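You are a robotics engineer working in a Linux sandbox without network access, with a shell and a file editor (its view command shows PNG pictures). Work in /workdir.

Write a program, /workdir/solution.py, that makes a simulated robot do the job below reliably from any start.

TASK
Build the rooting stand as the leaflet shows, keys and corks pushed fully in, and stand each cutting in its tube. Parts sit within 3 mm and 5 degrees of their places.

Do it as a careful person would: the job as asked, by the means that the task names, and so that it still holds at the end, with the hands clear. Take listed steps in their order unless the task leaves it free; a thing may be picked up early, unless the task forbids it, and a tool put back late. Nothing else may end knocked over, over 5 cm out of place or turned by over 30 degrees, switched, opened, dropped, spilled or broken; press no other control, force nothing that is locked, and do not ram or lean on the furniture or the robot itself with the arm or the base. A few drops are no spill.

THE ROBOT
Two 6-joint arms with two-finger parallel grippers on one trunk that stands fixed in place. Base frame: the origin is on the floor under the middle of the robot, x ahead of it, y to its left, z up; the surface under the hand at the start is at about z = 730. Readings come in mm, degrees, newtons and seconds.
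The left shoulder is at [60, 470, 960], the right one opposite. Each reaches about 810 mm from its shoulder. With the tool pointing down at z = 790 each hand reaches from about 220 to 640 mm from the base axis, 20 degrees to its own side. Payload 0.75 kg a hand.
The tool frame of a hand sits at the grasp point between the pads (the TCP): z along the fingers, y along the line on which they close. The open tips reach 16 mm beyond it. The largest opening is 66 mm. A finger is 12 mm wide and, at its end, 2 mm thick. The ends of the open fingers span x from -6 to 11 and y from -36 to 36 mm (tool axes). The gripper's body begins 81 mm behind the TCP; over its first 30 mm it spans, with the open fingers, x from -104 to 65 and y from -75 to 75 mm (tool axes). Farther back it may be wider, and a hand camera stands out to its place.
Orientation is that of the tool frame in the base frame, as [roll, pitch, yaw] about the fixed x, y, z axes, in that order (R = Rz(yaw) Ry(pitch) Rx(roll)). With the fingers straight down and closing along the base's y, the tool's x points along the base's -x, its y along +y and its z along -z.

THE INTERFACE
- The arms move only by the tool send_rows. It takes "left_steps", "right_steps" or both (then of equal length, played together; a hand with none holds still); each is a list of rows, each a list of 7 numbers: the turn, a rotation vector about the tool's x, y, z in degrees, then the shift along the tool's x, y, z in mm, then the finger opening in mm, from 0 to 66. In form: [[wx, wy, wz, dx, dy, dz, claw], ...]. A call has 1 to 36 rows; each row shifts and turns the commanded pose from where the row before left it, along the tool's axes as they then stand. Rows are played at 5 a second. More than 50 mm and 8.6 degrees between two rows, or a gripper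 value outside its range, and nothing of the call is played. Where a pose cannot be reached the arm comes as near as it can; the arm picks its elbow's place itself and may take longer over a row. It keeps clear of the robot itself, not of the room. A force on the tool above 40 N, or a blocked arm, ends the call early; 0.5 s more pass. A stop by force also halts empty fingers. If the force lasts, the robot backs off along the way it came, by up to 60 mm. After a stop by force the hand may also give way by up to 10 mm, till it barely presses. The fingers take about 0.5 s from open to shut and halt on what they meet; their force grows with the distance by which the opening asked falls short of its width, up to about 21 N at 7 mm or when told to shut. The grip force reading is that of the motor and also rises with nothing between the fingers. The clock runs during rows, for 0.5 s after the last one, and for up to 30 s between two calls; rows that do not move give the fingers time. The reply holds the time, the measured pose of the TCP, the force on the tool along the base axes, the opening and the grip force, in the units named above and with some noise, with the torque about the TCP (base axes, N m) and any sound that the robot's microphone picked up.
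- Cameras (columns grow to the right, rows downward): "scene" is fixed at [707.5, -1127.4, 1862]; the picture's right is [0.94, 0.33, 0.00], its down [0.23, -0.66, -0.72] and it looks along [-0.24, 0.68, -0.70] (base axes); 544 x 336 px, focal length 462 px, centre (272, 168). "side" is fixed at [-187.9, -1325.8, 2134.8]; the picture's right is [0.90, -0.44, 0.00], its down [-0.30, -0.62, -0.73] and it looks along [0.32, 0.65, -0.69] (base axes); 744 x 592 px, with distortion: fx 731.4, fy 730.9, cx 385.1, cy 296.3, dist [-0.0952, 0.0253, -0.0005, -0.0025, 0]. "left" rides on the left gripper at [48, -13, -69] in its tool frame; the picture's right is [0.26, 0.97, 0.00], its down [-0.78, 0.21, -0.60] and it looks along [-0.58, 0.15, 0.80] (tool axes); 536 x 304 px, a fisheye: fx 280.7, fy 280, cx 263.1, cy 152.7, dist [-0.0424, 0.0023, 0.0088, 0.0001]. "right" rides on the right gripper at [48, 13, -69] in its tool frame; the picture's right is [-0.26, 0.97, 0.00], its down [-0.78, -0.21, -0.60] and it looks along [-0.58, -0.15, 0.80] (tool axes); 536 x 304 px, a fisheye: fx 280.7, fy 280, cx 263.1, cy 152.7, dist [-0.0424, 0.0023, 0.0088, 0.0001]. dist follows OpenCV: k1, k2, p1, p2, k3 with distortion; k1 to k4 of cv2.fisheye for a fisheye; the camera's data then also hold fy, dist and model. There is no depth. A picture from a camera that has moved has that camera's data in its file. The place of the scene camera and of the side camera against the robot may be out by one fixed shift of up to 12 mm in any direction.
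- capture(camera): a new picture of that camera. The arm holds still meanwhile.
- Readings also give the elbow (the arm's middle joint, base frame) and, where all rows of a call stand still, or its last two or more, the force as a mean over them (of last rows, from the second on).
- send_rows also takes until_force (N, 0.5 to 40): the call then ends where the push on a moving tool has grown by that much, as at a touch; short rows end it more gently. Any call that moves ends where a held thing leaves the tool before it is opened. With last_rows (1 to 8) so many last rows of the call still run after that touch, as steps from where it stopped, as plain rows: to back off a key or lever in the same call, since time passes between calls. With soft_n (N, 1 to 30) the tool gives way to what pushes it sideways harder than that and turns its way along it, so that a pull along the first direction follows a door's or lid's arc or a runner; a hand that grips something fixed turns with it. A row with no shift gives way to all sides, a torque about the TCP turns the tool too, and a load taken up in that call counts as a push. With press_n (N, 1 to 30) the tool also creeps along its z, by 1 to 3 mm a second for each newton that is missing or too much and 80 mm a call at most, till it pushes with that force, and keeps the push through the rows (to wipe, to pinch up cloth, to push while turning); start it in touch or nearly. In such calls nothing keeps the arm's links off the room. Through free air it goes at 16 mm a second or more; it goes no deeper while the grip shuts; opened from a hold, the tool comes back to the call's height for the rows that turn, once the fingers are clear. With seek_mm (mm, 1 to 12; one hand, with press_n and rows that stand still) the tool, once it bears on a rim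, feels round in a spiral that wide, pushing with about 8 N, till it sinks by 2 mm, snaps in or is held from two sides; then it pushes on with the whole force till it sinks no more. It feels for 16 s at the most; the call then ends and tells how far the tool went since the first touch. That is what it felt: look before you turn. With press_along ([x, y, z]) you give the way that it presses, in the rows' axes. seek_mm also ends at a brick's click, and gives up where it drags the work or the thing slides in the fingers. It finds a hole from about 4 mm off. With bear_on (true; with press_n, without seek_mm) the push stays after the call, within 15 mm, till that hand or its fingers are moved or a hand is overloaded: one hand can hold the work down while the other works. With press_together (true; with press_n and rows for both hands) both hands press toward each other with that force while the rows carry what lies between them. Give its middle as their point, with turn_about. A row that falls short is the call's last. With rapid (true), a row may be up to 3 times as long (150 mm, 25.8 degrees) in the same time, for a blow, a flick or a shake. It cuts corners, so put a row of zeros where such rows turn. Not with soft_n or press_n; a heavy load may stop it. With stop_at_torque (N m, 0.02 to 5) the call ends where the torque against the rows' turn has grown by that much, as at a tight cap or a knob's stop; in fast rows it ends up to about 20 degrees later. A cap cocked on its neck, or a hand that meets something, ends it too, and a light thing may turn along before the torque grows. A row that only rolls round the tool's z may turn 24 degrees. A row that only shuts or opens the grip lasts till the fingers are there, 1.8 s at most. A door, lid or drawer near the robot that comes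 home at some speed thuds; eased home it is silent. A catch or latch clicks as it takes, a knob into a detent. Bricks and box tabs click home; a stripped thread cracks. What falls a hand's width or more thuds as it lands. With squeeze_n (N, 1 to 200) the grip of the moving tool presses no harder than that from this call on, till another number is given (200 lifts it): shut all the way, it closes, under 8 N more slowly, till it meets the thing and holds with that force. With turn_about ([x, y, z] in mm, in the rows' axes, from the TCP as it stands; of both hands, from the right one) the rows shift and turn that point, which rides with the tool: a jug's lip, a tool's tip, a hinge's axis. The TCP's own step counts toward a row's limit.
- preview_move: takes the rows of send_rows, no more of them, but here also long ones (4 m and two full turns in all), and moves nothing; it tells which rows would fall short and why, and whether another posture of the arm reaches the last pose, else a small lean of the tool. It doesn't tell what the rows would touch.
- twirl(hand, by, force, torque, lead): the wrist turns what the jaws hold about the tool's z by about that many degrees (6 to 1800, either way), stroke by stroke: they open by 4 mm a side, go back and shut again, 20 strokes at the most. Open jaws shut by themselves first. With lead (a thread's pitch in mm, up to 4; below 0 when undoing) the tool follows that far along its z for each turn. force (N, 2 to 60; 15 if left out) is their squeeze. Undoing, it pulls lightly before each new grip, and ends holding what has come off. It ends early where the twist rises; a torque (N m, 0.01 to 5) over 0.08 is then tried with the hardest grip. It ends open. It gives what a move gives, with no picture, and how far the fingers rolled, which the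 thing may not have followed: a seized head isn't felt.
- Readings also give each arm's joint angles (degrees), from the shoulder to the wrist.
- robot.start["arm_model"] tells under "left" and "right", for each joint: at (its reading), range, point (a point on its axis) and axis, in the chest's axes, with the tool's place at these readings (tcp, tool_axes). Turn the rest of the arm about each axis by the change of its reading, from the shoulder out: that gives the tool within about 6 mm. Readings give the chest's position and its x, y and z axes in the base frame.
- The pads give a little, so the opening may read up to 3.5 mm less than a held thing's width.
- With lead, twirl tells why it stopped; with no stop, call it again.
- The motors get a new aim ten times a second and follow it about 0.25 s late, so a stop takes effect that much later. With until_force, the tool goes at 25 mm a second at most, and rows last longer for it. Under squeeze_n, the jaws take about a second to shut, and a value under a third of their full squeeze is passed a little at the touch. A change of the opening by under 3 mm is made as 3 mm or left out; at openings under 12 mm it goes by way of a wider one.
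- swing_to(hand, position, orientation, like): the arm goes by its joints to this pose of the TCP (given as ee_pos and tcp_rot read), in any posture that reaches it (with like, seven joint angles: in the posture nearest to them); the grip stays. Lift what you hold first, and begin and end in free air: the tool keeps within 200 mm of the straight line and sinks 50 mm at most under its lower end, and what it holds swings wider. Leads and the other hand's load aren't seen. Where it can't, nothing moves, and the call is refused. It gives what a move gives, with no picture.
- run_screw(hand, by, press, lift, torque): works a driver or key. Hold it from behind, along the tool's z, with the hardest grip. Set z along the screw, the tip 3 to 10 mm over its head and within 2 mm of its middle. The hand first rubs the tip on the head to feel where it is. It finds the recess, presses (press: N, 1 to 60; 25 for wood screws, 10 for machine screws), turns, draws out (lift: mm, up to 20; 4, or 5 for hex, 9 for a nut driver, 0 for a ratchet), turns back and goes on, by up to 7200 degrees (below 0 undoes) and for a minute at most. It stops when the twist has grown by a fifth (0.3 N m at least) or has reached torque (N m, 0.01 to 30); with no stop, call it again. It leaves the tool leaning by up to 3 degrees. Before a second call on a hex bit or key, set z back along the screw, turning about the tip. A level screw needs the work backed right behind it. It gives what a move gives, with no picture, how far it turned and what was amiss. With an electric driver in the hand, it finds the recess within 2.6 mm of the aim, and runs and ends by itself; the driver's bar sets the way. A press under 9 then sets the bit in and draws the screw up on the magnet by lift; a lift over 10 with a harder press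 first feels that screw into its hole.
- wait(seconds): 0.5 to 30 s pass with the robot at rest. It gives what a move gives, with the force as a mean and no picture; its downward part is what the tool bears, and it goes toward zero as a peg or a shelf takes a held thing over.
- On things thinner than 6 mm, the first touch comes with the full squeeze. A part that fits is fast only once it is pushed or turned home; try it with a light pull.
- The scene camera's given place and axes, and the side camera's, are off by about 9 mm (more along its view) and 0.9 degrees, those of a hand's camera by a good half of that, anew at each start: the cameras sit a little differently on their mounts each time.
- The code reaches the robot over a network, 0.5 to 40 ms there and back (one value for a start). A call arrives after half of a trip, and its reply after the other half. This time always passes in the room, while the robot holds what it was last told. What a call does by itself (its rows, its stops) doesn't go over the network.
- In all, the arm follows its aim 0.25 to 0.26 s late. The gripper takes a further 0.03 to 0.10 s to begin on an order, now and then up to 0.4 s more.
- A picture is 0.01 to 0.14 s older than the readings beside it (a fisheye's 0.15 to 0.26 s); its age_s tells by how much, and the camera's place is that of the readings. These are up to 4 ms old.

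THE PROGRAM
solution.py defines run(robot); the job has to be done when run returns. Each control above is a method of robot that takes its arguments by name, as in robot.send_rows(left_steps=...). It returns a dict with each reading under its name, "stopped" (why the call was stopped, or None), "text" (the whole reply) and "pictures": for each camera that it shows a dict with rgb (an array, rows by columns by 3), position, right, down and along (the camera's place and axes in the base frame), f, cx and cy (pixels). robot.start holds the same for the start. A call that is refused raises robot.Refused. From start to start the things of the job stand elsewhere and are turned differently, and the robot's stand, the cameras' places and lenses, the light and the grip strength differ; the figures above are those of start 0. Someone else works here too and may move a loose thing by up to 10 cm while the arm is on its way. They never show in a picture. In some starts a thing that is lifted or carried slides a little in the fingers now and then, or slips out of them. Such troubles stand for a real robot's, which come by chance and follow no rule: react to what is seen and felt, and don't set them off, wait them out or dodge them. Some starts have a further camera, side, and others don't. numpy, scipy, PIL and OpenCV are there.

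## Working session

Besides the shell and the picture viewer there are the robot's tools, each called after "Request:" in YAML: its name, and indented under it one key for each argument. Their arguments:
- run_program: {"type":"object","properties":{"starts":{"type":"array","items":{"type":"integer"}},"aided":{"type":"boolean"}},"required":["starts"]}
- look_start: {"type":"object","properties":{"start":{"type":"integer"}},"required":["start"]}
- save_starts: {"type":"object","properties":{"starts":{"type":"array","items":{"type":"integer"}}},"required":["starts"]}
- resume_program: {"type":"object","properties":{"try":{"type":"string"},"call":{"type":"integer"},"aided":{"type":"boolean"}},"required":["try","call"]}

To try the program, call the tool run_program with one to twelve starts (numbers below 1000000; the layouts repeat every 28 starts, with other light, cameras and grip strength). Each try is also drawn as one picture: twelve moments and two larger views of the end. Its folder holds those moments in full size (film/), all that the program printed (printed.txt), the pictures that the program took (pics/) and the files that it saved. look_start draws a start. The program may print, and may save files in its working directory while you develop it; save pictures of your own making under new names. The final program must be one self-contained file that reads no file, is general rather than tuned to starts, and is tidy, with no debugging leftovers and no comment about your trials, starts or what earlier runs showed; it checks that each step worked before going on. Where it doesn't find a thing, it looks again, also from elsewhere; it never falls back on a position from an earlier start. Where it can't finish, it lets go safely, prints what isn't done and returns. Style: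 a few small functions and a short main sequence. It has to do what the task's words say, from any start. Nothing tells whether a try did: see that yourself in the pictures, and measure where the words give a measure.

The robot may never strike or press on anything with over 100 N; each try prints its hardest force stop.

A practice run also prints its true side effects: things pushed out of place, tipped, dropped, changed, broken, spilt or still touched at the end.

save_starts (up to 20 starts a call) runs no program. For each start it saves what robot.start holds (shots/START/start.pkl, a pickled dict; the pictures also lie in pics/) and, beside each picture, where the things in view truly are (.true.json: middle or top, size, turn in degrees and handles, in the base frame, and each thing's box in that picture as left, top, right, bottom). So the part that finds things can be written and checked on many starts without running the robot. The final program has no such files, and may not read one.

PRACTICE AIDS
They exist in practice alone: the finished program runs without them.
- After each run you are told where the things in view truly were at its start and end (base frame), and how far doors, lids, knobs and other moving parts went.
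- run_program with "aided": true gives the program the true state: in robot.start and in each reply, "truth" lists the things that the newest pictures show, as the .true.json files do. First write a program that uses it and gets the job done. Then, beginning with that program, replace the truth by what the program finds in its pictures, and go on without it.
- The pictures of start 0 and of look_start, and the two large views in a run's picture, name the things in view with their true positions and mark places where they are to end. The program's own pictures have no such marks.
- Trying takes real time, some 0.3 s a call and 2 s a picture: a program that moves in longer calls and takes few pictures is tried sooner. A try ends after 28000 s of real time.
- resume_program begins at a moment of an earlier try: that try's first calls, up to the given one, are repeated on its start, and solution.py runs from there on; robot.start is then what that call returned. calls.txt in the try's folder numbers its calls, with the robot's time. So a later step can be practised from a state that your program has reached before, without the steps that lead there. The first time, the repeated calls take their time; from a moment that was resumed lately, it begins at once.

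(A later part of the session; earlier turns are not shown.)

Request:
run_program:
  starts: [26,1,11,21]
  aided: true

```text
start 26: the program ran to its end; ended at 814 s after 494 calls; force stops 0; side effects: rooting tube1 is still touched; picture: runs/013_start26/film.png
truly, at the start (base frame, mm): stand base middle [475.0, 77.0, 740.0], turned -6.0 degrees; stand upright middle [468.0, 202.0, 794.0], turned -90.0 degrees; tenon key middle [378.0, 177.0, 749.0], turned -160.0 degrees; stand upright middle [556.0, 202.0, 794.0], turned -90.0 degrees; tenon key middle [274.0, 205.0, 749.0], turned 163.0 degrees; wide rail middle [470.0, 354.0, 743.0], turned 0.0 degrees; narrow rail middle [470.0, 274.0, 743.0], turned 0.0 degrees; rooting tube middle [339.0, -83.0, 780.0], turned 60.0 degrees; green cutting middle [437.0, -269.0, 830.0], turned -30.0 degrees; rooting tube middle [258.0, -217.0, 780.0], turned -118.0 degrees; purple cutting middle [538.0, -265.0, 832.0], turned -30.0 degrees; rooting tube middle [421.0, -194.0, 788.0], turned 11.0 degrees; red cutting middle [338.0, -267.0, 829.0], turned -30.0 degrees; cork collar middle [552.0, -163.0, 748.0], turned -129.0 degrees; cork collar middle [263.0, -266.0, 740.0], turned 3.0 degrees; cork collar middle [369.0, -194.0, 748.0], turned 4.0 degrees
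truly, at the end (base frame, mm): stand base middle [304.0, -37.0, 741.0], turned 31.0 degrees; stand upright middle [381.0, 7.0, 788.0], turned -150.0 degrees; tenon key middle [213.0, -94.0, 829.0], turned 31.0 degrees; stand upright middle [218.0, -90.0, 788.0], turned -150.0 degrees; tenon key middle [383.0, 5.0, 829.0], turned -149.0 degrees; wide rail middle [301.0, -41.0, 780.0], turned 31.0 degrees; narrow rail middle [298.0, -44.0, 813.0], turned 31.0 degrees; rooting tube middle [344.0, -15.0, 788.0], turned -20.0 degrees; green cutting middle [437.0, -270.0, 830.0], turned -30.0 degrees; rooting tube middle [298.0, -50.0, 835.0], turned -135.0 degrees; purple cutting middle [538.0, -265.0, 832.0], turned -30.0 degrees; rooting tube middle [421.0, -195.0, 788.0], turned 11.0 degrees; red cutting middle [338.0, -267.0, 829.0], turned -30.0 degrees; cork collar middle [552.0, -163.0, 748.0], turned -129.0 degrees; cork collar middle [263.0, -266.0, 740.0], turned 3.0 degrees; cork collar middle [369.0, -195.0, 748.0], turned 4.0 degrees
); s.n+=1; s.log(name,kw,r); s.last=r; return r
           ~~~~~~~~~~~~^^
Refused: row 7 steps farther than a row can; nothing moved

start 1: the program ran to its end; ended at 459 s after 272 calls; force stops 0; side effects: rooting high is still touched; picture: runs/013_start1/film.png
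truly, at the start (base frame, mm): stand base middle [453.0, -23.0, 740.0], turned 179.0 degrees; stand upright middle [465.0, 149.0, 794.0], turned -91.0 degrees; tenon key middle [339.0, 171.0, 749.0], turned 166.0 degrees; stand upright middle [553.0, 148.0, 794.0], turned -91.0 degrees; tenon key middle [338.0, 118.0, 749.0], turned -66.0 degrees; wide rail middle [412.0, 302.0, 743.0], turned -5.0 degrees; narrow rail middle [468.0, 221.0, 743.0], turned -1.0 degrees; rooting tube middle [388.0, -246.0, 788.0], turned -32.0 degrees; green cutting middle [437.0, -319.0, 830.0], turned -30.0 degrees; rooting tube middle [278.0, -387.0, 778.0], turned -125.0 degrees; purple cutting middle [538.0, -315.0, 832.0], turned -30.0 degrees; rooting tube middle [599.0, -236.0, 788.0], turned -54.0 degrees; red cutting middle [338.0, -317.0, 829.0], turned -30.0 degrees; cork collar middle [318.0, -236.0, 748.0], turned 113.0 degrees; cork collar middle [578.0, -171.0, 748.0], turned 60.0 degrees; cork collar middle [365.0, -134.0, 740.0], turned -167.0 degrees
truly, at the end (base frame, mm): stand base middle [350.0, 20.0, 740.0], turned -150.0 degrees; stand upright middle [432.0, 68.0, 787.0], turned 31.0 degrees; tenon key middle [339.0, 171.0, 749.0], turned 166.0 degrees; stand upright middle [268.0, -28.0, 787.0], turned -150.0 degrees; tenon key middle [338.0, 118.0, 749.0], turned -66.0 degrees; wide rail middle [350.0, 19.0, 778.0], turned 31.0 degrees; narrow rail middle [283.0, -14.0, 844.0], turned 30.0 degrees; rooting tube middle [388.0, -246.0, 788.0], turned -32.0 degrees; green cutting middle [437.0, -319.0, 830.0], turned -30.0 degrees; rooting tube middle [278.0, -387.0, 778.0], turned -125.0 degrees; purple cutting middle [538.0, -315.0, 832.0], turned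 -30.0 degrees; rooting tube middle [599.0, -236.0, 788.0], turned -54.0 degrees; red cutting middle [338.0, -317.0, 829.0], turned -30.0 degrees; cork collar middle [318.0, -236.0, 748.0], turned 113.0 degrees; cork collar middle [578.0, -171.0, 748.0], turned 60.0 degrees; cork collar middle [365.0, -134.0, 740.0], turned -167.0 degrees
self.insert(part, anchor, step._replace(place=inv(anchor.pose) @ move.end))
    ~~~~~~~~~~~^^^^^^^^^^^^^^^^^^^^^^^^^^^^^^^^^^^^^^^^^^^^^^^^^^^^^^^^^^^^^^^^
  File "solution.py", line 1156, in insert
    raise Failed(f"the {part.kind.name} won't go in")
<run_path>.Failed: the narrow rail won't go in

start 11: the program ran to its end; ended at 198 s after 88 calls; force stops 0; side effects: none; picture: runs/013_start11/film.png
truly, at the start (base frame, mm): stand base middle [493.0, 26.0, 740.0], turned -2.0 degrees; stand upright middle [514.0, 146.0, 794.0], turned -89.0 degrees; tenon key middle [375.0, 208.0, 749.0], turned 81.0 degrees; stand upright middle [602.0, 147.0, 794.0], turned -89.0 degrees; tenon key middle [318.0, 107.0, 747.0], turned 23.0 degrees; wide rail middle [513.0, 298.0, 743.0], turned 1.0 degrees; narrow rail middle [515.0, 218.0, 743.0], turned 1.0 degrees; rooting tube middle [622.0, -211.0, 788.0], turned -66.0 degrees; green cutting middle [499.0, -327.0, 830.0], turned -29.0 degrees; rooting tube middle [623.0, -160.0, 788.0], turned 152.0 degrees; purple cutting middle [600.0, -321.0, 832.0], turned -29.0 degrees; rooting tube middle [342.0, -223.0, 788.0], turned -175.0 degrees; red cutting middle [399.0, -327.0, 829.0], turned -29.0 degrees; cork collar middle [324.0, -324.0, 742.0], turned -67.0 degrees; cork collar middle [332.0, -132.0, 740.0], turned -137.0 degrees; cork collar middle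 [470.0, -235.0, 748.0], turned 11.0 degrees
truly, at the end (base frame, mm): stand base middle [386.0, 14.0, 740.0], turned 30.0 degrees; stand upright middle [514.0, 146.0, 794.0], turned -89.0 degrees; tenon key middle [375.0, 208.0, 749.0], turned 81.0 degrees; stand upright middle [602.0, 147.0, 794.0], turned -89.0 degrees; tenon key middle [318.0, 107.0, 747.0], turned 23.0 degrees; wide rail middle [513.0, 298.0, 743.0], turned 1.0 degrees; narrow rail middle [515.0, 218.0, 743.0], turned 1.0 degrees; rooting tube middle [622.0, -211.0, 788.0], turned -66.0 degrees; green cutting middle [499.0, -327.0, 830.0], turned -29.0 degrees; rooting tube middle [623.0, -160.0, 788.0], turned 152.0 degrees; purple cutting middle [600.0, -321.0, 832.0], turned -29.0 degrees; rooting tube middle [342.0, -223.0, 788.0], turned -175.0 degrees; red cutting middle [399.0, -327.0, 829.0], turned -29.0 degrees; cork collar middle [324.0, -324.0, 742.0], turned -67.0 degrees; cork collar middle [332.0, -132.0, 740.0], turned -137.0 degrees; cork collar middle [470.0, -235.0, 748.0], turned 11.0 degrees
; s.n+=1; s.log(name,kw,r); s.last=r; return r
           ~~~~~~~~~~~~^^
Refused: row 30 steps farther than a row can; nothing moved

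start 21: the program ran to its end; ended at 765 s after 457 calls; force stops 0; side effects: rooting tube0 is still touched; picture: runs/013_start21/film.png
truly, at the start (base frame, mm): stand base middle [492.0, 43.0, 740.0], turned 15.0 degrees; stand upright middle [468.0, 202.0, 794.0], turned -90.0 degrees; tenon key middle [373.0, 195.0, 749.0], turned -47.0 degrees; stand upright middle [556.0, 202.0, 794.0], turned -90.0 degrees; tenon key middle [288.0, 169.0, 749.0], turned -119.0 degrees; wide rail middle [470.0, 354.0, 743.0], turned 0.0 degrees; narrow rail middle [470.0, 274.0, 743.0], turned 0.0 degrees; rooting tube middle [274.0, -84.0, 780.0], turned -13.0 degrees; green cutting middle [437.0, -269.0, 830.0], turned -30.0 degrees; rooting tube middle [573.0, -117.0, 788.0], turned -3.0 degrees; purple cutting middle [538.0, -265.0, 832.0], turned -30.0 degrees; rooting tube middle [306.0, -129.0, 788.0], turned -105.0 degrees; red cutting middle [342.0, -270.0, 829.0], turned -30.0 degrees; cork collar middle [373.0, -218.0, 748.0], turned 175.0 degrees; cork collar middle [547.0, -184.0, 748.0], turned 11.0 degrees; cork collar middle [622.0, -188.0, 740.0], turned 38.0 degrees
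truly, at the end (base frame, mm): stand base middle [343.0, 24.0, 740.0], turned 30.0 degrees; stand upright middle [261.0, -24.0, 787.0], turned -150.0 degrees; tenon key middle [259.0, -26.0, 827.0], turned 31.0 degrees; stand upright middle [425.0, 72.0, 787.0], turned -150.0 degrees; tenon key middle [426.0, 72.0, 827.0], turned -150.0 degrees; wide rail middle [344.0, 24.0, 777.0], turned -150.0 degrees; narrow rail middle [343.0, 24.0, 811.0], turned 30.0 degrees; rooting tube middle [382.0, 51.0, 866.0], turned 61.0 degrees; green cutting middle [437.0, -269.0, 830.0], turned -30.0 degrees; rooting tube middle [573.0, -117.0, 788.0], turned -3.0 degrees; purple cutting middle [538.0, -265.0, 832.0], turned -30.0 degrees; rooting tube middle [306.0, -129.0, 788.0], turned -105.0 degrees; red cutting middle [342.0, -270.0, 829.0], turned -30.0 degrees; cork collar middle [373.0, -218.0, 748.0], turned 175.0 degrees; cork collar middle [547.0, -184.0, 748.0], turned 11.0 degrees; cork collar middle [622.0, -188.0, 740.0], turned 38.0 degrees
ry
    self.insert(part, anchor, step._replace(place=inv(anchor.pose) @ move.end))
    ~~~~~~~~~~~^^^^^^^^^^^^^^^^^^^^^^^^^^^^^^^^^^^^^^^^^^^^^^^^^^^^^^^^^^^^^^^^
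  File "solution.py", line 1156, in insert
    raise Failed(f"the {part.kind.name} won't go in")
<run_path>.Failed: the tube won't go in
```

```bash
cd /workdir; cat src/c_view.py src/d_arm.py
```

```text
# ---------------------------------------------------------------- pictures

# Middle and spread of log(red / green), log(blue / green) and log(green), counted from the table's.
COLOURS = {"table": ((0, 0, -.1), (.07, .1, .8)), "grey": ((.12, .21, -.5), (.07, .09, .4)),
           "wood": ((.39, -.23, -.2), (.15, .19, .7)), "dark wood": ((.41, .03, -.65), (.2, .2, .65)),
           "ground": ((.08, .1, -.35), (.2, .25, .7)),
           "brown": ((.55, -.15, -.6), (.35, .6, 1.2)), "green": ((-.3, -.65, -.4), (.25, .4, .9)),
           "purple": ((.62, .7, -1.1), (.3, .35, 1)), "red": ((1.2, .15, -1.3), (.5, .3, 1)),
           "black": ((.15, .15, -1.9), (.3, .3, 1.2))}


class View:
    """A hand camera's picture, with the chain of poses that leads to the hand."""

    def __init__(self, picture, arm):
        self.arm, self.opening = arm, arm.width
        self.hand_slack = Slack(.4, .1)
        self.hand_chain = [*arm.chain, self.hand_slack]
        self.chain = [*self.hand_chain, *arm.mount]
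        self.focal = np.array([picture["f"], picture["fy"]])
        self.centre = np.array([picture["cx"], picture["cy"]])
        self.lens = np.r_[picture["dist"][::-1], 1]
        self.rgb = cv2.GaussianBlur(picture["rgb"].astype(np.float32), (0, 0), .6)
        self.shades = {}
        self.update()
        self.mask_fingers()

    def update(self):
        self.pose = follow(self.chain)[0]
        self.hand = follow(self.hand_chain)[0]
        self.eye = self.pose[:3, 3]

    def mask_fingers(self):
        """Marks the pixels that neither a finger nor the picture's border spoils."""
        self.free = np.zeros(self.rgb.shape[:2], np.uint8)
        self.free[4:-4, 4:-4] = 1
        for piece in finger_pieces(self.opening):
            pixels = self.project(apply(self.hand, piece))
            cv2.fillConvexPoly(self.free, cv2.convexHull(pixels.round().astype(np.int32)), 0)
        self.free = cv2.erode(self.free, np.ones((7, 7), np.uint8))

    def tones(self):
        red, green, blue = cv2.split(np.log(self.rgb + 6))
        return np.dstack([red - green, blue - green, green])

    def shade(self, colour):
        """How much each pixel is of this colour (0 to 255). Glass is what slightly tints the table or a mat."""
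        if colour not in self.shades:
            tones = self.tones() - self.arm.table_tone
            if colour == "glass":
                cyan = cv2.GaussianBlur(.57 * tones[..., 1] - tones[..., 0], (0, 0), .7)
                plain = np.float32(abs(cyan) < .04)
                cyan -= cv2.blur(cyan * plain, (61, 61)) / (cv2.blur(plain, (61, 61)) + .05)
                share = np.clip(np.maximum(cyan, -.6 * cyan) / .04 - .25, 0, 1)
            elif colour == "mat":
                share = .5 + self.shade("grey") / 510 - self.shade("table") / 510
            else:
                middle, spread = COLOURS[colour]
                share = 1 / (1 + (((tones - middle) / spread) ** 2).sum(2) ** 3)
            self.shades[colour] = (255 * share).astype(np.uint8)
        return self.shades[colour]

    def grain(self, blur):
        """How clearly the picture changes along one direction at each pixel, as cosine and sine of twice its angle."""
        if blur not in self.shades:
            dy, dx = np.gradient(np.log(self.rgb + 25), axis=(0, 1))
            sums = np.dstack([(dx * dx - dy * dy).sum(2), 2 * (dx * dy).sum(2), (dx * dx + dy * dy).sum(2)])
            sums = cv2.GaussianBlur(sums * self.free[..., None] / np.sqrt(sums[..., 2:] + 1e-3), (0, 0), blur)
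            self.shades[blur] = sums[..., :2] / (sums[..., 2:] + .03 / blur)
        return self.shades[blur]

    def unexplained(self, parts, ground_only):
        """Marks the free pixels that none of these parts covers."""
        mask = self.free * (self.shade("ground") > 128 if ground_only else np.uint8(1))
        for part in parts:
            for frame in part.kind.solid.frames[part.kind.colour == "mat":]:
                pixels = self.project(apply(part.pose_in(self), frame))
                cv2.fillConvexPoly(mask, cv2.convexHull(pixels.round().astype(np.int32)), 0)
        return cv2.erode(mask, np.ones((5, 5), np.uint8))

    def project(self, points):
        C = (points - self.eye) @ self.pose[:3, :3]
        r = np.hypot(C[..., 0], C[..., 1]) + 1e-9
        a = np.minimum(np.arctan2(r, C[..., 2]), 1.5)
        return C[..., :2] * (a * np.polyval(self.lens, a * a) / r)[..., None] * self.focal + self.centre

    def ray(self, pixels):
        u = (pixels - self.centre) / self.focal
        a = bent = norm(u, axis=-1, keepdims=True)
        for _ in range(5):
            a = bent / np.polyval(self.lens, a * a)
        return np.concatenate([unit(u) * np.sin(a), np.cos(a)], -1) @ self.pose[:3, :3].T

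    def normals(self, points, directions):
        """Pixels of edge points, and the picture directions across the edges."""
        pixels = self.project(points)
        return pixels, unit(self.project(points + .2 * directions) - pixels)[..., ::-1] * [1, -1]

    def edge_offsets(self, pixels, across, reach, colour, faint=False):
        """How far across each expected edge the picture has one (or this colour ends), and how sure that is."""
        s = np.linspace(-1, 1, 25) * max(3.5, 2.5 * reach)
        line = pixels[:, None] + across[:, None] * s[:, None]
        image = self.shade(colour) if colour else self.rgb
        values = sum(sample(image, line + t * across[:, None, ::-1] * [1, -1]) / 3 for t in (-1.3, 0, 1.3))
        fall = values[:, :-2] - values[:, 2:]
        slope = np.maximum(fall, 0) if colour else norm(fall, axis=2) / (s[2] - s[0])
        a, b, c = slope[:, :-2], slope[:, 1:-1], slope[:, 2:]
        at = s[2:-2] + (s[1] - s[0]) * np.clip((a - c) / np.minimum(2 * (a - 2 * b + c), -1e-9), -1, 1)
        contrast = (b / (800 if colour else values[:, 2:-2].mean(2) + 25)) ** 2
        weight = ((b > a) & (b >= c)) * contrast / (contrast + (.001 if faint else .007)) * np.exp(-.5 * (at / reach) ** 2)
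        total = weight.sum(1) + 1e-9
        return (weight * at).sum(1) / total, total / (total + .15)


def sample(image, pixels):
    """The image's values at any array of pixels; zero outside."""
    flat = np.zeros((-(-pixels[..., 0].size // 1024), 1024, 2), np.float32)
    flat.reshape(-1, 2)[:pixels[..., 0].size] = pixels.reshape(-1, 2)
    values = cv2.remap(image, flat, None, cv2.INTER_LINEAR).reshape(-1, *image.shape[2:])
    return values[:pixels[..., 0].size].reshape(*pixels.shape[:-1], *image.shape[2:])


def seen_edges(view, part, others, rim_only=False):
    """The part's edge points and directions that nothing hides in this view."""
    M = part.pose_in(view)
    P, D = (part.kind.hull if rim_only else part.kind.solid).edges(apply(inv(M), view.eye), rim_only)
    keep = sample(view.free, view.project(apply(M, P))) > 0 if part.kind.name != "finger" else P[:, 2] > -29
    for other in others:
        if keep.any() and not other.kind.glass and not (rim_only and other is part):
            back = inv(other.pose_in(view))
            keep[keep] = ~other.kind.solid.hides(apply(back @ M, P[keep]), apply(back, view.eye))
    return P[keep], D[keep]


def adjust(views, parts, slacks, others=(), reaches=(3, 2, 2, 1.5, 1.5, 1, 1, 1), roughly=False):
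    """Sets the slacks so that the parts' edges meet those in the pictures; gives how well they do (0 to 1)."""
    columns = {s: slice(6 * i, 6 * i + 6) for i, s in enumerate(slacks)}
    spread = np.concatenate([s.spread for s in slacks]) + 1e-6
    for step, reach in enumerate(reaches):
        if step % 3 == 0:
            edges = {(v, p): seen_edges(v, p, {*parts, *others}, roughly) for v in views for p in parts}
        H, g = np.diag(spread ** -2), np.concatenate([s.expected - s.x for s in slacks]) / spread ** 2
        found = [np.zeros(3)]
        for (view, part), (P, D) in edges.items():
            if len(P) < 6:
                continue
            M, part_frames = follow(part.chain_in(view))
            P = apply(M, P)
            pixels, across = view.normals(P, D @ M[:3, :3].T)
            offset, weight = view.edge_offsets(pixels, across, reach, roughly and part.kind.colour, part.kind.glass)
            found.append(weight * np.exp(-.5 * offset ** 2))
            pull = np.stack([((view.project(P + e) - pixels) * across).sum(1) for e in np.eye(3) * .01], 1) / .01
            A = np.zeros((6, len(g)))
            for sign, frames in ((1, part_frames), (-1, follow(view.chain)[1])):
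                for slack in frames.keys() & columns.keys():
                    A[:, columns[slack]] += sign * adjoint(frames[slack])
            J = np.c_[pull, np.cross(P, pull)]
            weighted = J.T * weight / (1 + reach) ** 2
            H += A.T @ (weighted @ J) @ A
            g += A.T @ (weighted @ offset)
        change = np.linalg.solve(H * spread * spread[:, None], g * spread) * spread
        for slack in slacks:
            slack.x = slack.x + change[columns[slack]]
        for view in views:
            view.update()
    return np.concatenate(found).mean()


# ---------------------------------------------------------------- arms

SHOULDERS = {"left": (60.3, 469.7, 959.8), "right": (60.3, -469.7, 959.8)}
LINKS = ((0, 0, 0), (0, 0, 0), (59.5, 0, 300), (0, 0, 299.7), (0, 0, 0), (0, 0, 199.6))
AXES = (2, 1, 1, 2, 1, 2)
JOINT_LOW = np.radians([-120, -60, 17, -130, 12, -170])
JOINT_HIGH = np.radians([120, 69, 165, 130, 124, 170])
JOINT_PLAY = np.radians([.16, .9, .48, .15, .22, .17])


def tool_pose(side, joints):
    M = shift(*SHOULDERS[side])
    for i, (link, axis) in enumerate(zip(LINKS, AXES)):
        M = M @ shift(*link) @ spin(axis, joints[..., i])
    return M


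def joints_for(side, M):
    """Joint angles for tool poses; a pose out of reach gives a straight elbow."""
    x, y, z = np.moveaxis(M[..., :3, 3] - LINKS[5][2] * M[..., :3, 2] - SHOULDERS[side], -1, 0)
    upper, fore, crook = norm(LINKS[2]), LINKS[3][2], np.arctan2(LINKS[2][0], LINKS[2][2])
    bend = np.arccos(np.clip((x * x + y * y + z * z - upper ** 2 - fore ** 2) / (2 * upper * fore), -1, 1))
    waist = np.arctan2(y, x)
    lean = np.arctan2(np.hypot(x, y), z) - np.arctan2(fore * np.sin(bend), upper + fore * np.cos(bend))
    W = spin(1, -lean - bend) @ spin(2, -waist) @ M
    return np.stack([waist, lean - crook, bend + crook, np.arctan2(W[..., 1, 2], W[..., 0, 2]),
                     np.arccos(np.clip(W[..., 2, 2], -1, 1)), np.arctan2(W[..., 2, 1], -W[..., 2, 0])], -1)


def sag(joints):
    """How far the arm's weight draws each joint from its aim."""
    upper, fore, hand = np.sin([joints[..., 1] + .2, joints[..., 1:3].sum(-1), joints[..., [1, 2, 4]].sum(-1)])
    return np.stack([0 * hand, .85 * upper + .55 * fore + .15 * hand, .25 * fore + .07 * hand, 0 * hand, .4 * hand, 0 * hand], -1) * DEG


def camera_pose(picture):
    axes = np.c_[picture["right"], picture["down"], picture["along"]]
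    return pose(Rotation.from_matrix(axes).as_matrix(), picture["position"])


class Arm:
    """One arm. Its poses are true ones: the joints' readings plus offsets that the pictures give."""

    def __init__(self, robot, side):
        self.robot, self.side = robot, side
        self.offsets = [Slack(0, np.eye(3)[axis] * d) for axis, d in zip(AXES, (.5, .5, .5, 2, 2, 3))]
        self.mount = [inv(self.read_pose(robot.start)) @ camera_pose(robot.start["pictures"][side]), Slack(5, .4)]
        self.take(robot.start)
        self.aim, self.lag, self.opening = self.reading - sag(self.reading), np.zeros(6), 66

    def read_pose(self, reply):
        rotation = Rotation.from_euler("xyz", reply[f"{self.side}_tcp_rot"], degrees=True)
        return pose(rotation.as_matrix(), reply[f"{self.side}_ee_pos"])

    def take(self, reply):
        self.reading = joints_for(self.side, self.read_pose(reply))
        self.force = np.array(reply[f"{self.side}_contact_force"])
        self.width = reply[f"{self.side}_gripper_width"]

    @property
    def joints(self):
        return self.reading + [s.x.sum() for s in self.offsets]

    @property
    def pose(self):
        return tool_pose(self.side, self.joints)

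    @property
    def chain(self):
        links = [(shift(*link) @ spin(axis, q), s) for link, axis, q, s in zip(LINKS, AXES, self.reading, self.offsets)]
        return [shift(*SHOULDERS[self.side]), *itertools.chain(*links)]

    def look(self):
        picture = self.robot.capture(camera=self.side)["pictures"][self.side]
        self.reading = joints_for(self.side, camera_pose(picture) @ inv(self.mount[0]))
        return View(picture, self)

    def send(self, aims, **options):
        """Plays a row for each of these aims of the joints; tells whether all were played."""
        for start in range(0, len(aims), 36):
            poses = tool_pose(self.side, np.array([self.aim, *aims[start:start + 36]]))
            rows = [np.r_[rotvec(D) / DEG, D[:3, 3], self.opening].tolist() for D in inv(poses[:-1]) @ poses[1:]]
            reply = self.robot.send_rows(**{f"{self.side}_steps": rows}, **options)
            self.take(reply)
            self.aim = aims[start:start + 36][-1]
            if reply["stopped"] or "out of reach" in reply["text"] or "press_n" in options:
                self.aim = self.reading - sag(self.reading) - self.lag
                return False
        return True

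    def follow(self, path, touching=False, **options):
        """Goes through joint angles, leading each joint by the play of its friction."""
        path = np.array([self.joints, *path])
        earlier = path[np.maximum(np.arange(1, len(path)) - 2, 0)]
        lead = JOINT_PLAY * np.clip((path[1:] - earlier) / (.12 * DEG), -1, 1)
        aims = path[1:] + self.reading - self.joints - sag(path[1:]) - self.lag + lead
        done = self.send([*aims, aims[-1]], **options)
        if done and not touching:
            behind = self.reading - sag(self.reading) - self.aim
            self.lag += .4 * (behind + lead[-1] - self.lag) * abs(lead[-1]) / JOINT_PLAY
            self.lag = np.clip(self.lag, behind - 2 * JOINT_PLAY, behind + 2 * JOINT_PLAY)
        return done

    def line(self, target, step=10, **options):
        """Goes straight to a pose of the tool."""
        start, D = self.pose, inv(self.pose) @ target
        count = int(max(norm(D[:3, 3]) / step, norm(rotvec(D)) / (4 * DEG))) + 1
        poses = [start @ pose(rotvec(D) * t, D[:3, 3] * t) for t in np.arange(1, count + 1) / count]
        return self.follow(joints_for(self.side, np.array(poses)), **options)

    def settle(self, target, tolerance, tries=5):
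        """Goes to a pose, again and again till the fingertips and what lies around them are this near."""
        for _ in range(tries):
            self.line(target)
            if norm(apply(self.pose - target, box(-40, 40, 0, 0, 0, 50)), axis=1).max() < tolerance:
                break

    def grip(self, opening, **options):
        if opening != self.opening:
            self.opening = float(opening)
            self.send([self.aim] * 4, **options)


def sweep(side, corners, step=34):
    """Joint angles in small steps along straight lines in joint space."""
    path = []
    for a, b in zip(corners, corners[1:]):
        M = tool_pose(side, np.linspace(a, b, 11))
        D = inv(M[:-1]) @ M[1:]
        pace = max(max(norm(d[:3, 3]) / step, norm(rotvec(d)) / (6.8 * DEG)) for d in D)
        path += list(np.linspace(a, b, int(max(10 * pace, abs(b - a).max() / (7 * DEG))) + 2)[1:])
```

```bash
cd /workdir; cat src/e_find.py src/f_plan.py
```

```text
# ---------------------------------------------------------------- finding things

RANDOM = np.random.default_rng(0)


def likeness(kind, poses, masks):
    """For each pose, how much more of the kind's colour lies inside its outline than around it."""
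    hull, sums = kind.hull, np.zeros((3, 2, len(poses)))
    fraction = np.arange(len(hull.P)) * .618 % 1
    for view, mask in masks.items():
        a, b = hull.facing(apply(inv(poses), [view.eye])[:, 0])
        rim = np.flatnonzero(a * b < 0)
        which, edge = np.divmod(rim, len(hull.P))
        outward = unit(abs(b.flat[rim])[:, None] * hull.N1[edge] + abs(a.flat[rim])[:, None] * hull.N2[edge])
        P, t = hull.P[edge], fraction[edge, None]
        points = np.array([P + (hull.piece_middle[edge] - P) * (.05 + .7 * t * t), P + outward * (1 + 9 * t * t)])
        pixels = view.project(np.einsum("nij,knj->kni", poses[which, :3, :3], points) + poses[which, :3, 3])
        seen = sample(mask, pixels) * min(1, 250 / norm(poses[:, :3, 3].mean(0) - view.eye))
        for i, values in enumerate((seen * sample(view.shade(kind.colour), pixels) / 255, seen, 0 * seen + 1)):
            sums[i] += [np.bincount(which, v, len(poses)) for v in values]
    inside, around = sums[0] / (sums[1] + .08 * sums[2] + 1)
    return inside - around


def resting(kind, turns, middles):
    """Poses with these turns and middles, lifted or lowered to lie on the table or a little above it."""
    poses = turns.copy()
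    poses[:, :3, 3] = middles - apply(turns, [kind.middle])[:, 0]
    foot = apply(poses, kind.solid.corners)[..., 2].min(1)
    poses[:, 2, 3] += np.clip(foot, *np.add(TABLE, kind.perch)) - foot
    return poses


def blobs(kind, views, masks, area, count):
    """The places where all views show a patch of the kind's colour."""
    x, y = np.meshgrid(np.arange(*area[:2], 4.), np.arange(*area[2:], 4.))
    width = np.median(kind.extent) / 4
    heights = resting(kind, kind.rests, np.zeros(3))[:, 2] @ [*kind.middle, 1]
    found = []
    for z in np.unique((heights // 6) * 6 + 3 + np.ptp(kind.perch) // 2):
        pixels = [v.project(np.dstack([x, y, z + 0 * x])) for v in views]
        seen = np.array([sample(m, p) for m, p in zip(masks.values(), pixels)], float)
        share = sum(sample(v.shade(kind.colour), p) * s for v, p, s in zip(views, pixels, seen))
        share /= seen.sum(0) + .08 * len(views)
        patch = cv2.GaussianBlur(share, (0, 0), width / 4) - cv2.GaussianBlur(share, (0, 0), width)
        peaks = patch >= cv2.dilate(patch, np.ones((7, 7)))
        found += zip(patch[peaks], x[peaks], y[peaks], itertools.repeat(z))
    places = []
    for _, *place in sorted(found, reverse=True):
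        if len(places) < count and all(norm(np.subtract(place, p)) > 25 for p in places):
            places.append(np.array(place))
    return places


def scatter(kind, poses, step, count):
    """The poses, each with random neighbours that are off by about this share of the kind's size."""
    poses = poses.repeat(count, 0)
    steps = RANDOM.normal(size=(len(poses), 6)) * step * (np.arange(len(poses)) % count > 0)[:, None]
    turns = np.tile(np.eye(4), (len(poses), 1, 1))
    turns[:, :3, :3] = Rotation.from_rotvec(steps[:, 3:] * kind.tilts(poses) * 1.5).as_matrix() @ poses[:, :3, :3]
    middles = kind.middle + steps[:, None, :3] * (kind.extent + kind.size / 5)
    return resting(kind, turns, apply(poses, middles)[:, 0])


def climb(kind, turns, place, masks, steps):
    """The likeliest pose near these turns and this place, by ever smaller random steps, with its likeness."""
    poses = scatter(kind, resting(kind, turns, place), 1.5 * steps[0], 1 + int(1200 * steps[0]) // len(turns))
    for step in steps:
        best = np.argsort(-likeness(kind, poses, masks))[:2 + int(step * 50)]
        poses = scatter(kind, poses[best], step, 12)
    scores = likeness(kind, poses, masks)
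    return scores.max(), poses[scores.argmax()]


def best_views(views, place, count=8):
    """The nearest views that show this place."""
    around = place + box(-20, 20, -20, 20, -5, 15)
    return sorted(views, key=lambda v: norm(v.eye - place) / (sample(v.free, v.project(around)).mean() + .01))[:count]


def search(kind, views, known, area, count=1, sure=True):
    """Parts of this kind in the area that no known part accounts for, the likeliest first."""
    masks = {v: v.unexplained([] if kind in CUTTINGS else known, kind.glass) for v in views}
    guesses = []
    for place in blobs(kind, views, masks, area, 3 * count + 3):
        near = {v: masks[v] for v in best_views(views, place)}
        turns = (kind.headings[:, None] @ kind.rests).reshape(-1, 4, 4)
        guesses.append((*climb(kind, turns, place, near, (.1, .08, .06, .04)), near))
    found = []
    for score, M, near in sorted(guesses, key=lambda g: -g[0]):
        middle = apply(M, kind.middle)
        if len(found) < count and score > .1 and not any(p.covers(middle) for p in found):
            tries = [polish(kind, headings @ rest, middle, near, known)
                     for rest in kind.rests for headings in np.array_split(kind.headings, 2)]
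            part = max(tries, key=lambda p: p.match + p.likeness)
            if (part.seen or not sure) and not any(p.covers(part.middle) for p in found):
                found.append(part)
    return found


def polish(kind, turns, middle, masks, known):
    """The part that fits best near this place, first by its colour and then by its edges."""
    return refit(kind, climb(kind, turns, middle, masks, np.geomspace(.08, .015, 7))[1], masks, known)


def refit(kind, M, masks, known):
    """The part whose edges fit best near this pose."""
    part = Part(kind, M)
    part.put(M, mm=4, degrees=kind.tilts(M) * 8 + (2 if kind in CUTTINGS else .05))
    part.match = adjust(list(masks), [part], [part.slack], known, np.geomspace(3, 1, 9))
    part.likeness = likeness(kind, part.pose[None], masks)[0]
    return part


def alignment(view, points, directions, poses, blur):
    """For each pose, how well these edges run along those of the picture."""
    pixels, across = view.normals(apply(poses, points), directions @ poses[:, :3, :3].swapaxes(1, 2))
    x, y = np.moveaxis(across, -1, 0)
    seen = sample(view.free, pixels)
    along = (sample(view.grain(blur), pixels) * np.dstack([x * x - y * y, 2 * x * y])).sum(2)
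    return (along * seen).sum(1) / (seen.sum(1) + .3 * len(points))


def slips(group, view, frame, spread, others):
    """Some moves in the plane of the frame's x and y after which these parts' edges lie well in the picture."""
    edges = [(inv(frame) @ part.pose, *seen_edges(view, part, others)) for part in group]
    P = np.concatenate([apply(M, P) for M, P, _ in edges])
    D = np.concatenate([D @ M[:3, :3].T for M, _, D in edges])
    P, D = P[::1 + len(P) // 200], D[::1 + len(P) // 200]
    for share in (.3, .6, 1, 1) if len(P) > 10 else ():
        best = np.zeros((1, 3))
        for step, blur, count in ((share, 5, 700), (.25, 3, 30), (.12, 3, 30), (.06, 1.5, 30)):
            best = (best[:8, None] + RANDOM.normal(size=(count, 3)) * step * spread).reshape(-1, 3)
            moves = spin(2, best[:, 2])
            moves[:, :2, 3] = best[:, :2]
            order = np.argsort(-alignment(view, P, D, frame @ moves, blur))
            best = best[order]
        yield frame @ moves[order[0]] @ inv(frame)


def track(group, views, others, frame, spread, mm, degrees, enough):
    """Fits the group's first part anew, with what it carries. Unless it matches well enough, it may have slipped."""
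    part, before, fits = group[0], group[0].pose, []
    slacks = [*(p.slack for p in group[1:]), *(v.hand_slack for v in views[:-1])]
    for move in itertools.chain([np.eye(4)], slips(group, views[-1], frame, spread, others)):
        part.put(move @ before, part.holder, mm, degrees, move @ frame)
        match = adjust(views, group, [part.slack, *slacks], others, np.geomspace(4, 1, 9))
        fits.append((match + .02 * (not fits), part.pose))
        part.put(before, part.holder)
        if match > enough:
            break
    part.match, M = max(fits, key=lambda fit: fit[0])
    part.put(M, part.holder)


def learn_colours(arm, views):
    """Finds the table's tone in the arm's camera: the commonest of the greenest pixels."""
    tones = np.concatenate([v.tones()[v.free > 0][::20] for v in views])
    greenness = -tones[:, :2].sum(1)
    arm.table_tone = np.median(tones[abs(greenness - np.percentile(greenness, 90)) < .06], 0)


def fit_fingers(arm, views):
    """Finds where the camera sits on the hand from the fingers in its pictures."""
    fingers = [Part(Kind("finger", "black", Solid([tip])), arm.pose, arm) for tip in finger_pieces(views[0].opening)[:2]]
    adjust(views, fingers, arm.mount[1:], reaches=np.geomspace(25, 3, 12), roughly=True)
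    adjust(views, fingers, arm.mount[1:], reaches=np.geomspace(3, 1, 6))
    arm.mount[1].keep(.3, .4)
    for view in views:
        view.mask_fingers()


def level(part, height, mm=6, degrees=3):
    """Takes the part as standing level at this height over the table."""
    M = part.pose
    flat = pose((0, 0, np.arctan2(M[1, 0], M[0, 0])), (*M[:2, 3], TABLE + height))
    part.put(flat, mm=(mm, mm, .2), degrees=(.02, .02, degrees))
    return part


def table_edge(views):
    """The x at which the table begins."""
    x, y = np.meshgrid(np.arange(180., 360), np.arange(-400., 450, 10))
    pixels = [v.project(np.dstack([x, y, TABLE + 0 * x])) for v in views]
    votes = sum(sample(v.free, p) * (sample(np.maximum(v.shade("table"), v.shade("grey")), p) - 128.) for v, p in zip(views, pixels))
    return np.percentile(x[0, np.cumsum(votes, 1).argmin(1)], 30)


def calibrate(arms, views):
    """Finds the joints' offsets and the cameras' places from the large flat things, and gives those things."""
    for arm in arms:
        own = [v for v in views if v.arm is arm]
        learn_colours(arm, own)
        fit_fingers(arm, own)
    slacks = [s for arm in arms for s in (*arm.offsets, arm.mount[1])]
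    parts = [level(search(BASE, views, [], (280, 680, -160, 260), sure=False)[0], 0, 15, 6)]
    adjust(views, parts, slacks + [parts[0].slack], reaches=np.geomspace(20, 3, 15), roughly=True)
    adjust(views, parts, slacks + [parts[0].slack], reaches=np.geomspace(4, 1.5, 9))
    y = parts[0].middle[1]
    for kind, height, area in ((WIDE_RAIL, 8, (300, 680, y + 60, 560)), (NARROW_RAIL, 8, (300, 680, y + 60, 560)),
                               (LEFT_MAT, 0, (300, 680, y + 60, 560)), (RIGHT_MAT, 0, (300, 680, -440, y - 60))):
        parts.append(level(search(kind, views, parts, area, sure=False)[0], height))
    slacks += [p.slack for p in parts]
    adjust(views, parts, slacks, reaches=np.geomspace(10, 3, 6), roughly=True)
    adjust(views, parts, slacks, reaches=np.geomspace(4, 1.5, 9))
    adjust(views, parts, slacks + [v.hand_slack for v in views], reaches=(1.5, 1, 1, 1, 1, 1))
    return parts


# ---------------------------------------------------------------- planning

UP = np.array([0, 0, 1.])
PAD = shift(4.5, 0, 8)
BODY = ([(0, y, -97, 18) for y in (-62, -31, 0, 31, 62)] + [(48, y, -85, 21) for y in (-12, 12)]
        + [(-40, 0, -110, 28), (-70, 0, -112, 28), (-94, 0, -118, 28), (0, 0, -135, 42), (0, 0, -200, 42)])
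PLATFORM = Part(Kind("robot", "", Solid([box(-100, 177, -600, 600, -50, 105)], step=50)), shift(z=TABLE))


def finger_spheres():
    """Rows of (x, y, z, radius) that fill one shut finger."""
    rows = []
    for z in (12, 8, 3, -3, -10, -19, -30, -44, -60, -76):
        x0, x1, y0, y1 = (np.interp(z, (-56, -31, 13), v) for v in ((-27, -16, -.5), (29, 18, 9.6), (3.4, 3.4, -.6), (27, 20.5, .2)))
        r = (y1 - y0) / 2
        rows += [(x, y0 + r, z, r) for x in np.linspace(x0 + r, x1 - r, 3)]
    return np.array(rows)


HAND = np.r_[finger_spheres(), finger_spheres() * [1, -1, 1, 1], BODY]
HAND_OPENS = np.outer(np.sign(HAND[:, 1]) * (HAND[:, 2] > -80), [0, .5, 0])


def clearance(centres, radii, obstacles):
    """How far each set of spheres keeps from the table and the obstacles, up to 30 mm."""
    gaps = np.minimum(centres[..., 2] - TABLE, 30 + radii).ravel()
    for part in obstacles:
        bulk, local = part.kind.bulk, apply(inv(part.pose), centres.reshape(-1, 3))
        near = np.maximum(bulk.low - local, local - bulk.high).max(1) < gaps
        if near.any():
            gaps[near] = np.minimum(gaps[near], bulk.distance(local[near]))
    return gaps.reshape(centres.shape[:-1]) - radii


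def hand_room(poses, openings, obstacles):
    """The hand's clearance in each pose; the thin fingertips may come closer than the rest."""
    centres = apply(poses, HAND[:, :3] + np.multiply.outer(openings, HAND_OPENS))
    return (clearance(centres, HAND[:, 3], obstacles) + np.interp(HAND[:, 2], (-80, -20, 12), (-6, 0, 4))).min(-1)


def part_room(kind, poses, obstacles):
    points = np.concatenate(kind.bulk.frames)
    return clearance(apply(poses, points[::1 + len(points) // 60]), 0, obstacles).min(-1)


def joint_room(side, poses):
    """How many degrees the joints keep from their limits."""
    joints = joints_for(side, poses)
    return np.minimum(joints - JOINT_LOW, JOINT_HIGH - joints).min(-1) / DEG


def comfort(side, poses, openings, ways, obstacles):
    """How well the hand can work at each pose, also when shifted by each way and when drawn back (0 if it can't)."""
    stations = np.array([poses, poses @ shift(z=-35), *(shift(*way) @ poses for way in ways)])
    joints = joints_for(side, stations)
    ease = joint_room(side, stations).min(0) * (np.ptp(joints, axis=0).max(-1) < 60 * DEG)
    room, fit = np.zeros(len(poses)), (ease > 0) & (poses[:, 2, 2] < .1)
    if fit.any():
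        room[fit] = np.min([hand_room(M[fit], openings[fit], obstacles) for M in stations[:2]], 0)
    lean, camera_up = np.arccos(np.clip(-poses[:, 2, 2], -1, 1)), poses[:, 2, 0]
    return (np.clip(ease / 14, 0, 1) ** .5 * np.clip(room / 10, 0, 1) * np.exp(-lean ** 2 / 2)
            * np.interp(camera_up, (-1, -.2), (.3, 1)))


def grasps(kind):
    """The tool's poses in a part's frame at which it can be pinched, with the widths, the openings before and a rank."""
    leans = (spin(1, np.arange(36) * 10 * DEG)[:, None] @ circle(2)).reshape(-1, 4, 4) @ inv(PAD)
    closing = (turn(z=np.pi / 2), np.eye(4), turn(x=np.pi / 2))
    leans = leans @ shift(z=-2.5 * (kind is KEY))
    rows = [(shift(*point) @ closing[axis] @ leans, *np.outer([width, min(width + gap, 66), 1 if i == 0 else .7], np.ones(72)))
            for i, (point, axis, width) in enumerate(PINCHES[kind]) for gap in (10, 20)]
    return [np.concatenate(column) for column in zip(*rows)]


def best_by_grasp(side, kind, place, ways, obstacles):
    """For each grasp, its comfort at the best of the place's like turns, and that turn of the place."""
    tools, _, openings, ranks = grasps(kind)
    places = place @ kind.symmetries
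    values = comfort(side, (places[:, None] @ tools).reshape(-1, 4, 4), np.tile(openings, len(places)), ways,
                     [*obstacles, Part(kind, place)]).reshape(len(places), -1)
    return values.max(0) * ranks ** .5, places[values.argmax(0)]


Move = namedtuple("Move", "comfort arm grasp width opening start end")


def reachings(arms, kind, place, obstacles, ways=(45 * UP,)):
    return {arm: best_by_grasp(arm.side, kind, place, ways, obstacles) for arm in arms}


def best_move(kind, taking, putting):
    """The arm and the grasp that are most comfortable both for taking a part and for putting it down."""
    moves = []
    for arm in taking:
        (first, starts), (second, ends) = taking[arm], putting[arm]
        i = (first * second).argmax()
        moves.append(Move(first[i] * second[i], arm, *(column[i] for column in grasps(kind)[:3]), starts[i], ends[i]))
    return max(moves, key=lambda move: move.comfort)


def free_spots(kind, parts, edge):
    """Poses in which such a part could be put down on the table, on a mat or in the rack, with room around it."""
    grid = np.array(list(itertools.product(np.arange(edge + 45, 600, 15), np.arange(-180, 330, 15), (TABLE, TABLE + 8))))
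    ring = np.r_[[(0, 0, 12)], turned((12, kind.size / 2 + 8))[::2]]
    grid = grid[abs(clearance(grid[:, None] + ring, 0, parts) - 12).max(1) < 1.5]
    roominess = np.minimum(clearance(grid[:, None] + turned((30, 25), (60, 45))[::4], 0, parts).mean(1), 29)
    places, spots = [], []
    for place in grid[np.argsort(abs(grid[:, :2] - (430, 20)).sum(1) / 100 - roominess)]:
        if len(places) < 4 and all(norm(place - p) > 70 for p in places):
            places.append(place)
    for place, rest in itertools.product(places, SET_DOWN.get(kind, [])):
        for M in turn(z=RANDOM.uniform(0, 1)) @ circle(6) @ turn(*np.radians(rest)):
            spots.append(shift(*place - [*apply(M, kind.middle)[:2], apply(M, kind.solid.corners)[:, 2].min()]) @ M)
    for mat, hole in itertools.product([p for p in parts if p.kind is RIGHT_MAT], RACK_HOLES.get(kind, [])):
        if part_room(kind, mat.pose[None] @ shift(*hole) @ shift(z=38), parts) > 2:
            spots += list(mat.pose @ shift(*hole) @ circle(12)[:1 if kind is TUBE else 6])
    return spots


def stopover(arms, kind, taking, putting, spots, obstacles):
    """The best move to one of these spots, counting in how well the part can go on from there."""
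    best = Move(0, *[None] * 6)
    for spot in spots:
        between = reachings(arms, kind, spot, obstacles)
        move = best_move(kind, taking, between)
        move = move._replace(comfort=move.comfort * (.05 + best_move(kind, between, putting).comfort))
        best = max(best, move, key=lambda m: m.comfort)
    return best


def room_with_load(arm, poses, parts):
    """The clearance of the hand and of what it holds, in each of these poses."""
    obstacles = [p for p in parts if p.holder is not arm]
    rooms = [part_room(p.kind, poses @ inv(arm.pose) @ p.pose, obstacles) for p in parts if p.holder is arm]
    return np.min([hand_room(poses, np.full(len(poses), arm.width), obstacles), *rooms], 0)


def route(arm, joints, parts):
    """Joint angles that lead to the given ones, raised by the shoulder as far as is needed to keep clear."""
    ends, best = np.array([arm.joints, joints]), (-np.inf, None)
    for lifts in sorted(itertools.product((0, 5, 10, 18, 30), repeat=2), key=sum):
        raised = np.maximum(ends - np.outer(lifts, np.eye(6)[1]) * DEG, np.minimum(ends, JOINT_LOW))
        corners = [ends[0], *raised[np.array(lifts) > 0], ends[1]]
        poses = tool_pose(arm.side, np.r_[ends[:1], sweep(arm.side, corners, 12)])
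        room = room_with_load(arm, poses, parts)
        slopes = [room[i] + .25 * norm(poses[:, :3, 3] - poses[i, :3, 3], axis=1) - 2 for i in (0, -1)]
        spare = (room - np.minimum(np.minimum(*slopes), 20)).min()
        if spare > best[0]:
            best = spare, corners
        if spare >= 0:
            break
    return sweep(arm.side, best[1])


def viewpoints(arm, place, distance, count, parts):
    """Joint angles from which the arm's camera sees the place from well apart, the nearest first."""
    leans = spin(1, np.radians([180, 165, 150, 135, 120]))
    sight = apply(arm.mount[0], distance * unit(np.array([0, -.3, 1])))
    poses = shift(*place) @ (circle(12)[:, None, None] @ leans[:, None] @ circle(12)).reshape(-1, 4, 4) @ shift(*-sight)
    poses = poses[joint_room(arm.side, poses) > 4]
    if len(poses):
        poses = poses[room_with_load(arm, poses, parts) > 16]
    joints, eyes = joints_for(arm.side, poses), (poses @ arm.mount[0])[:, :3, 3]
    lines = place + (eyes - place)[:, None] * np.linspace(.15, .8, 12)[:, None]
    merit = np.clip(clearance(lines, 0, [p for p in parts if not p.covers(place)]).min(1), 0, 8) / 8
    chosen, directions = [arm.joints], unit(eyes - place)
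    apart = 1 - 2 * abs(directions[:, 2] - .85)
    for _ in range(min(count, len(poses))):
        i = (merit + apart - .12 * norm(joints - chosen[-1], axis=1)).argmax()
        apart = np.minimum(apart, 1.3 * norm(directions - directions[i], axis=1))
        chosen.append(joints[i])
    return chosen[1:]
```

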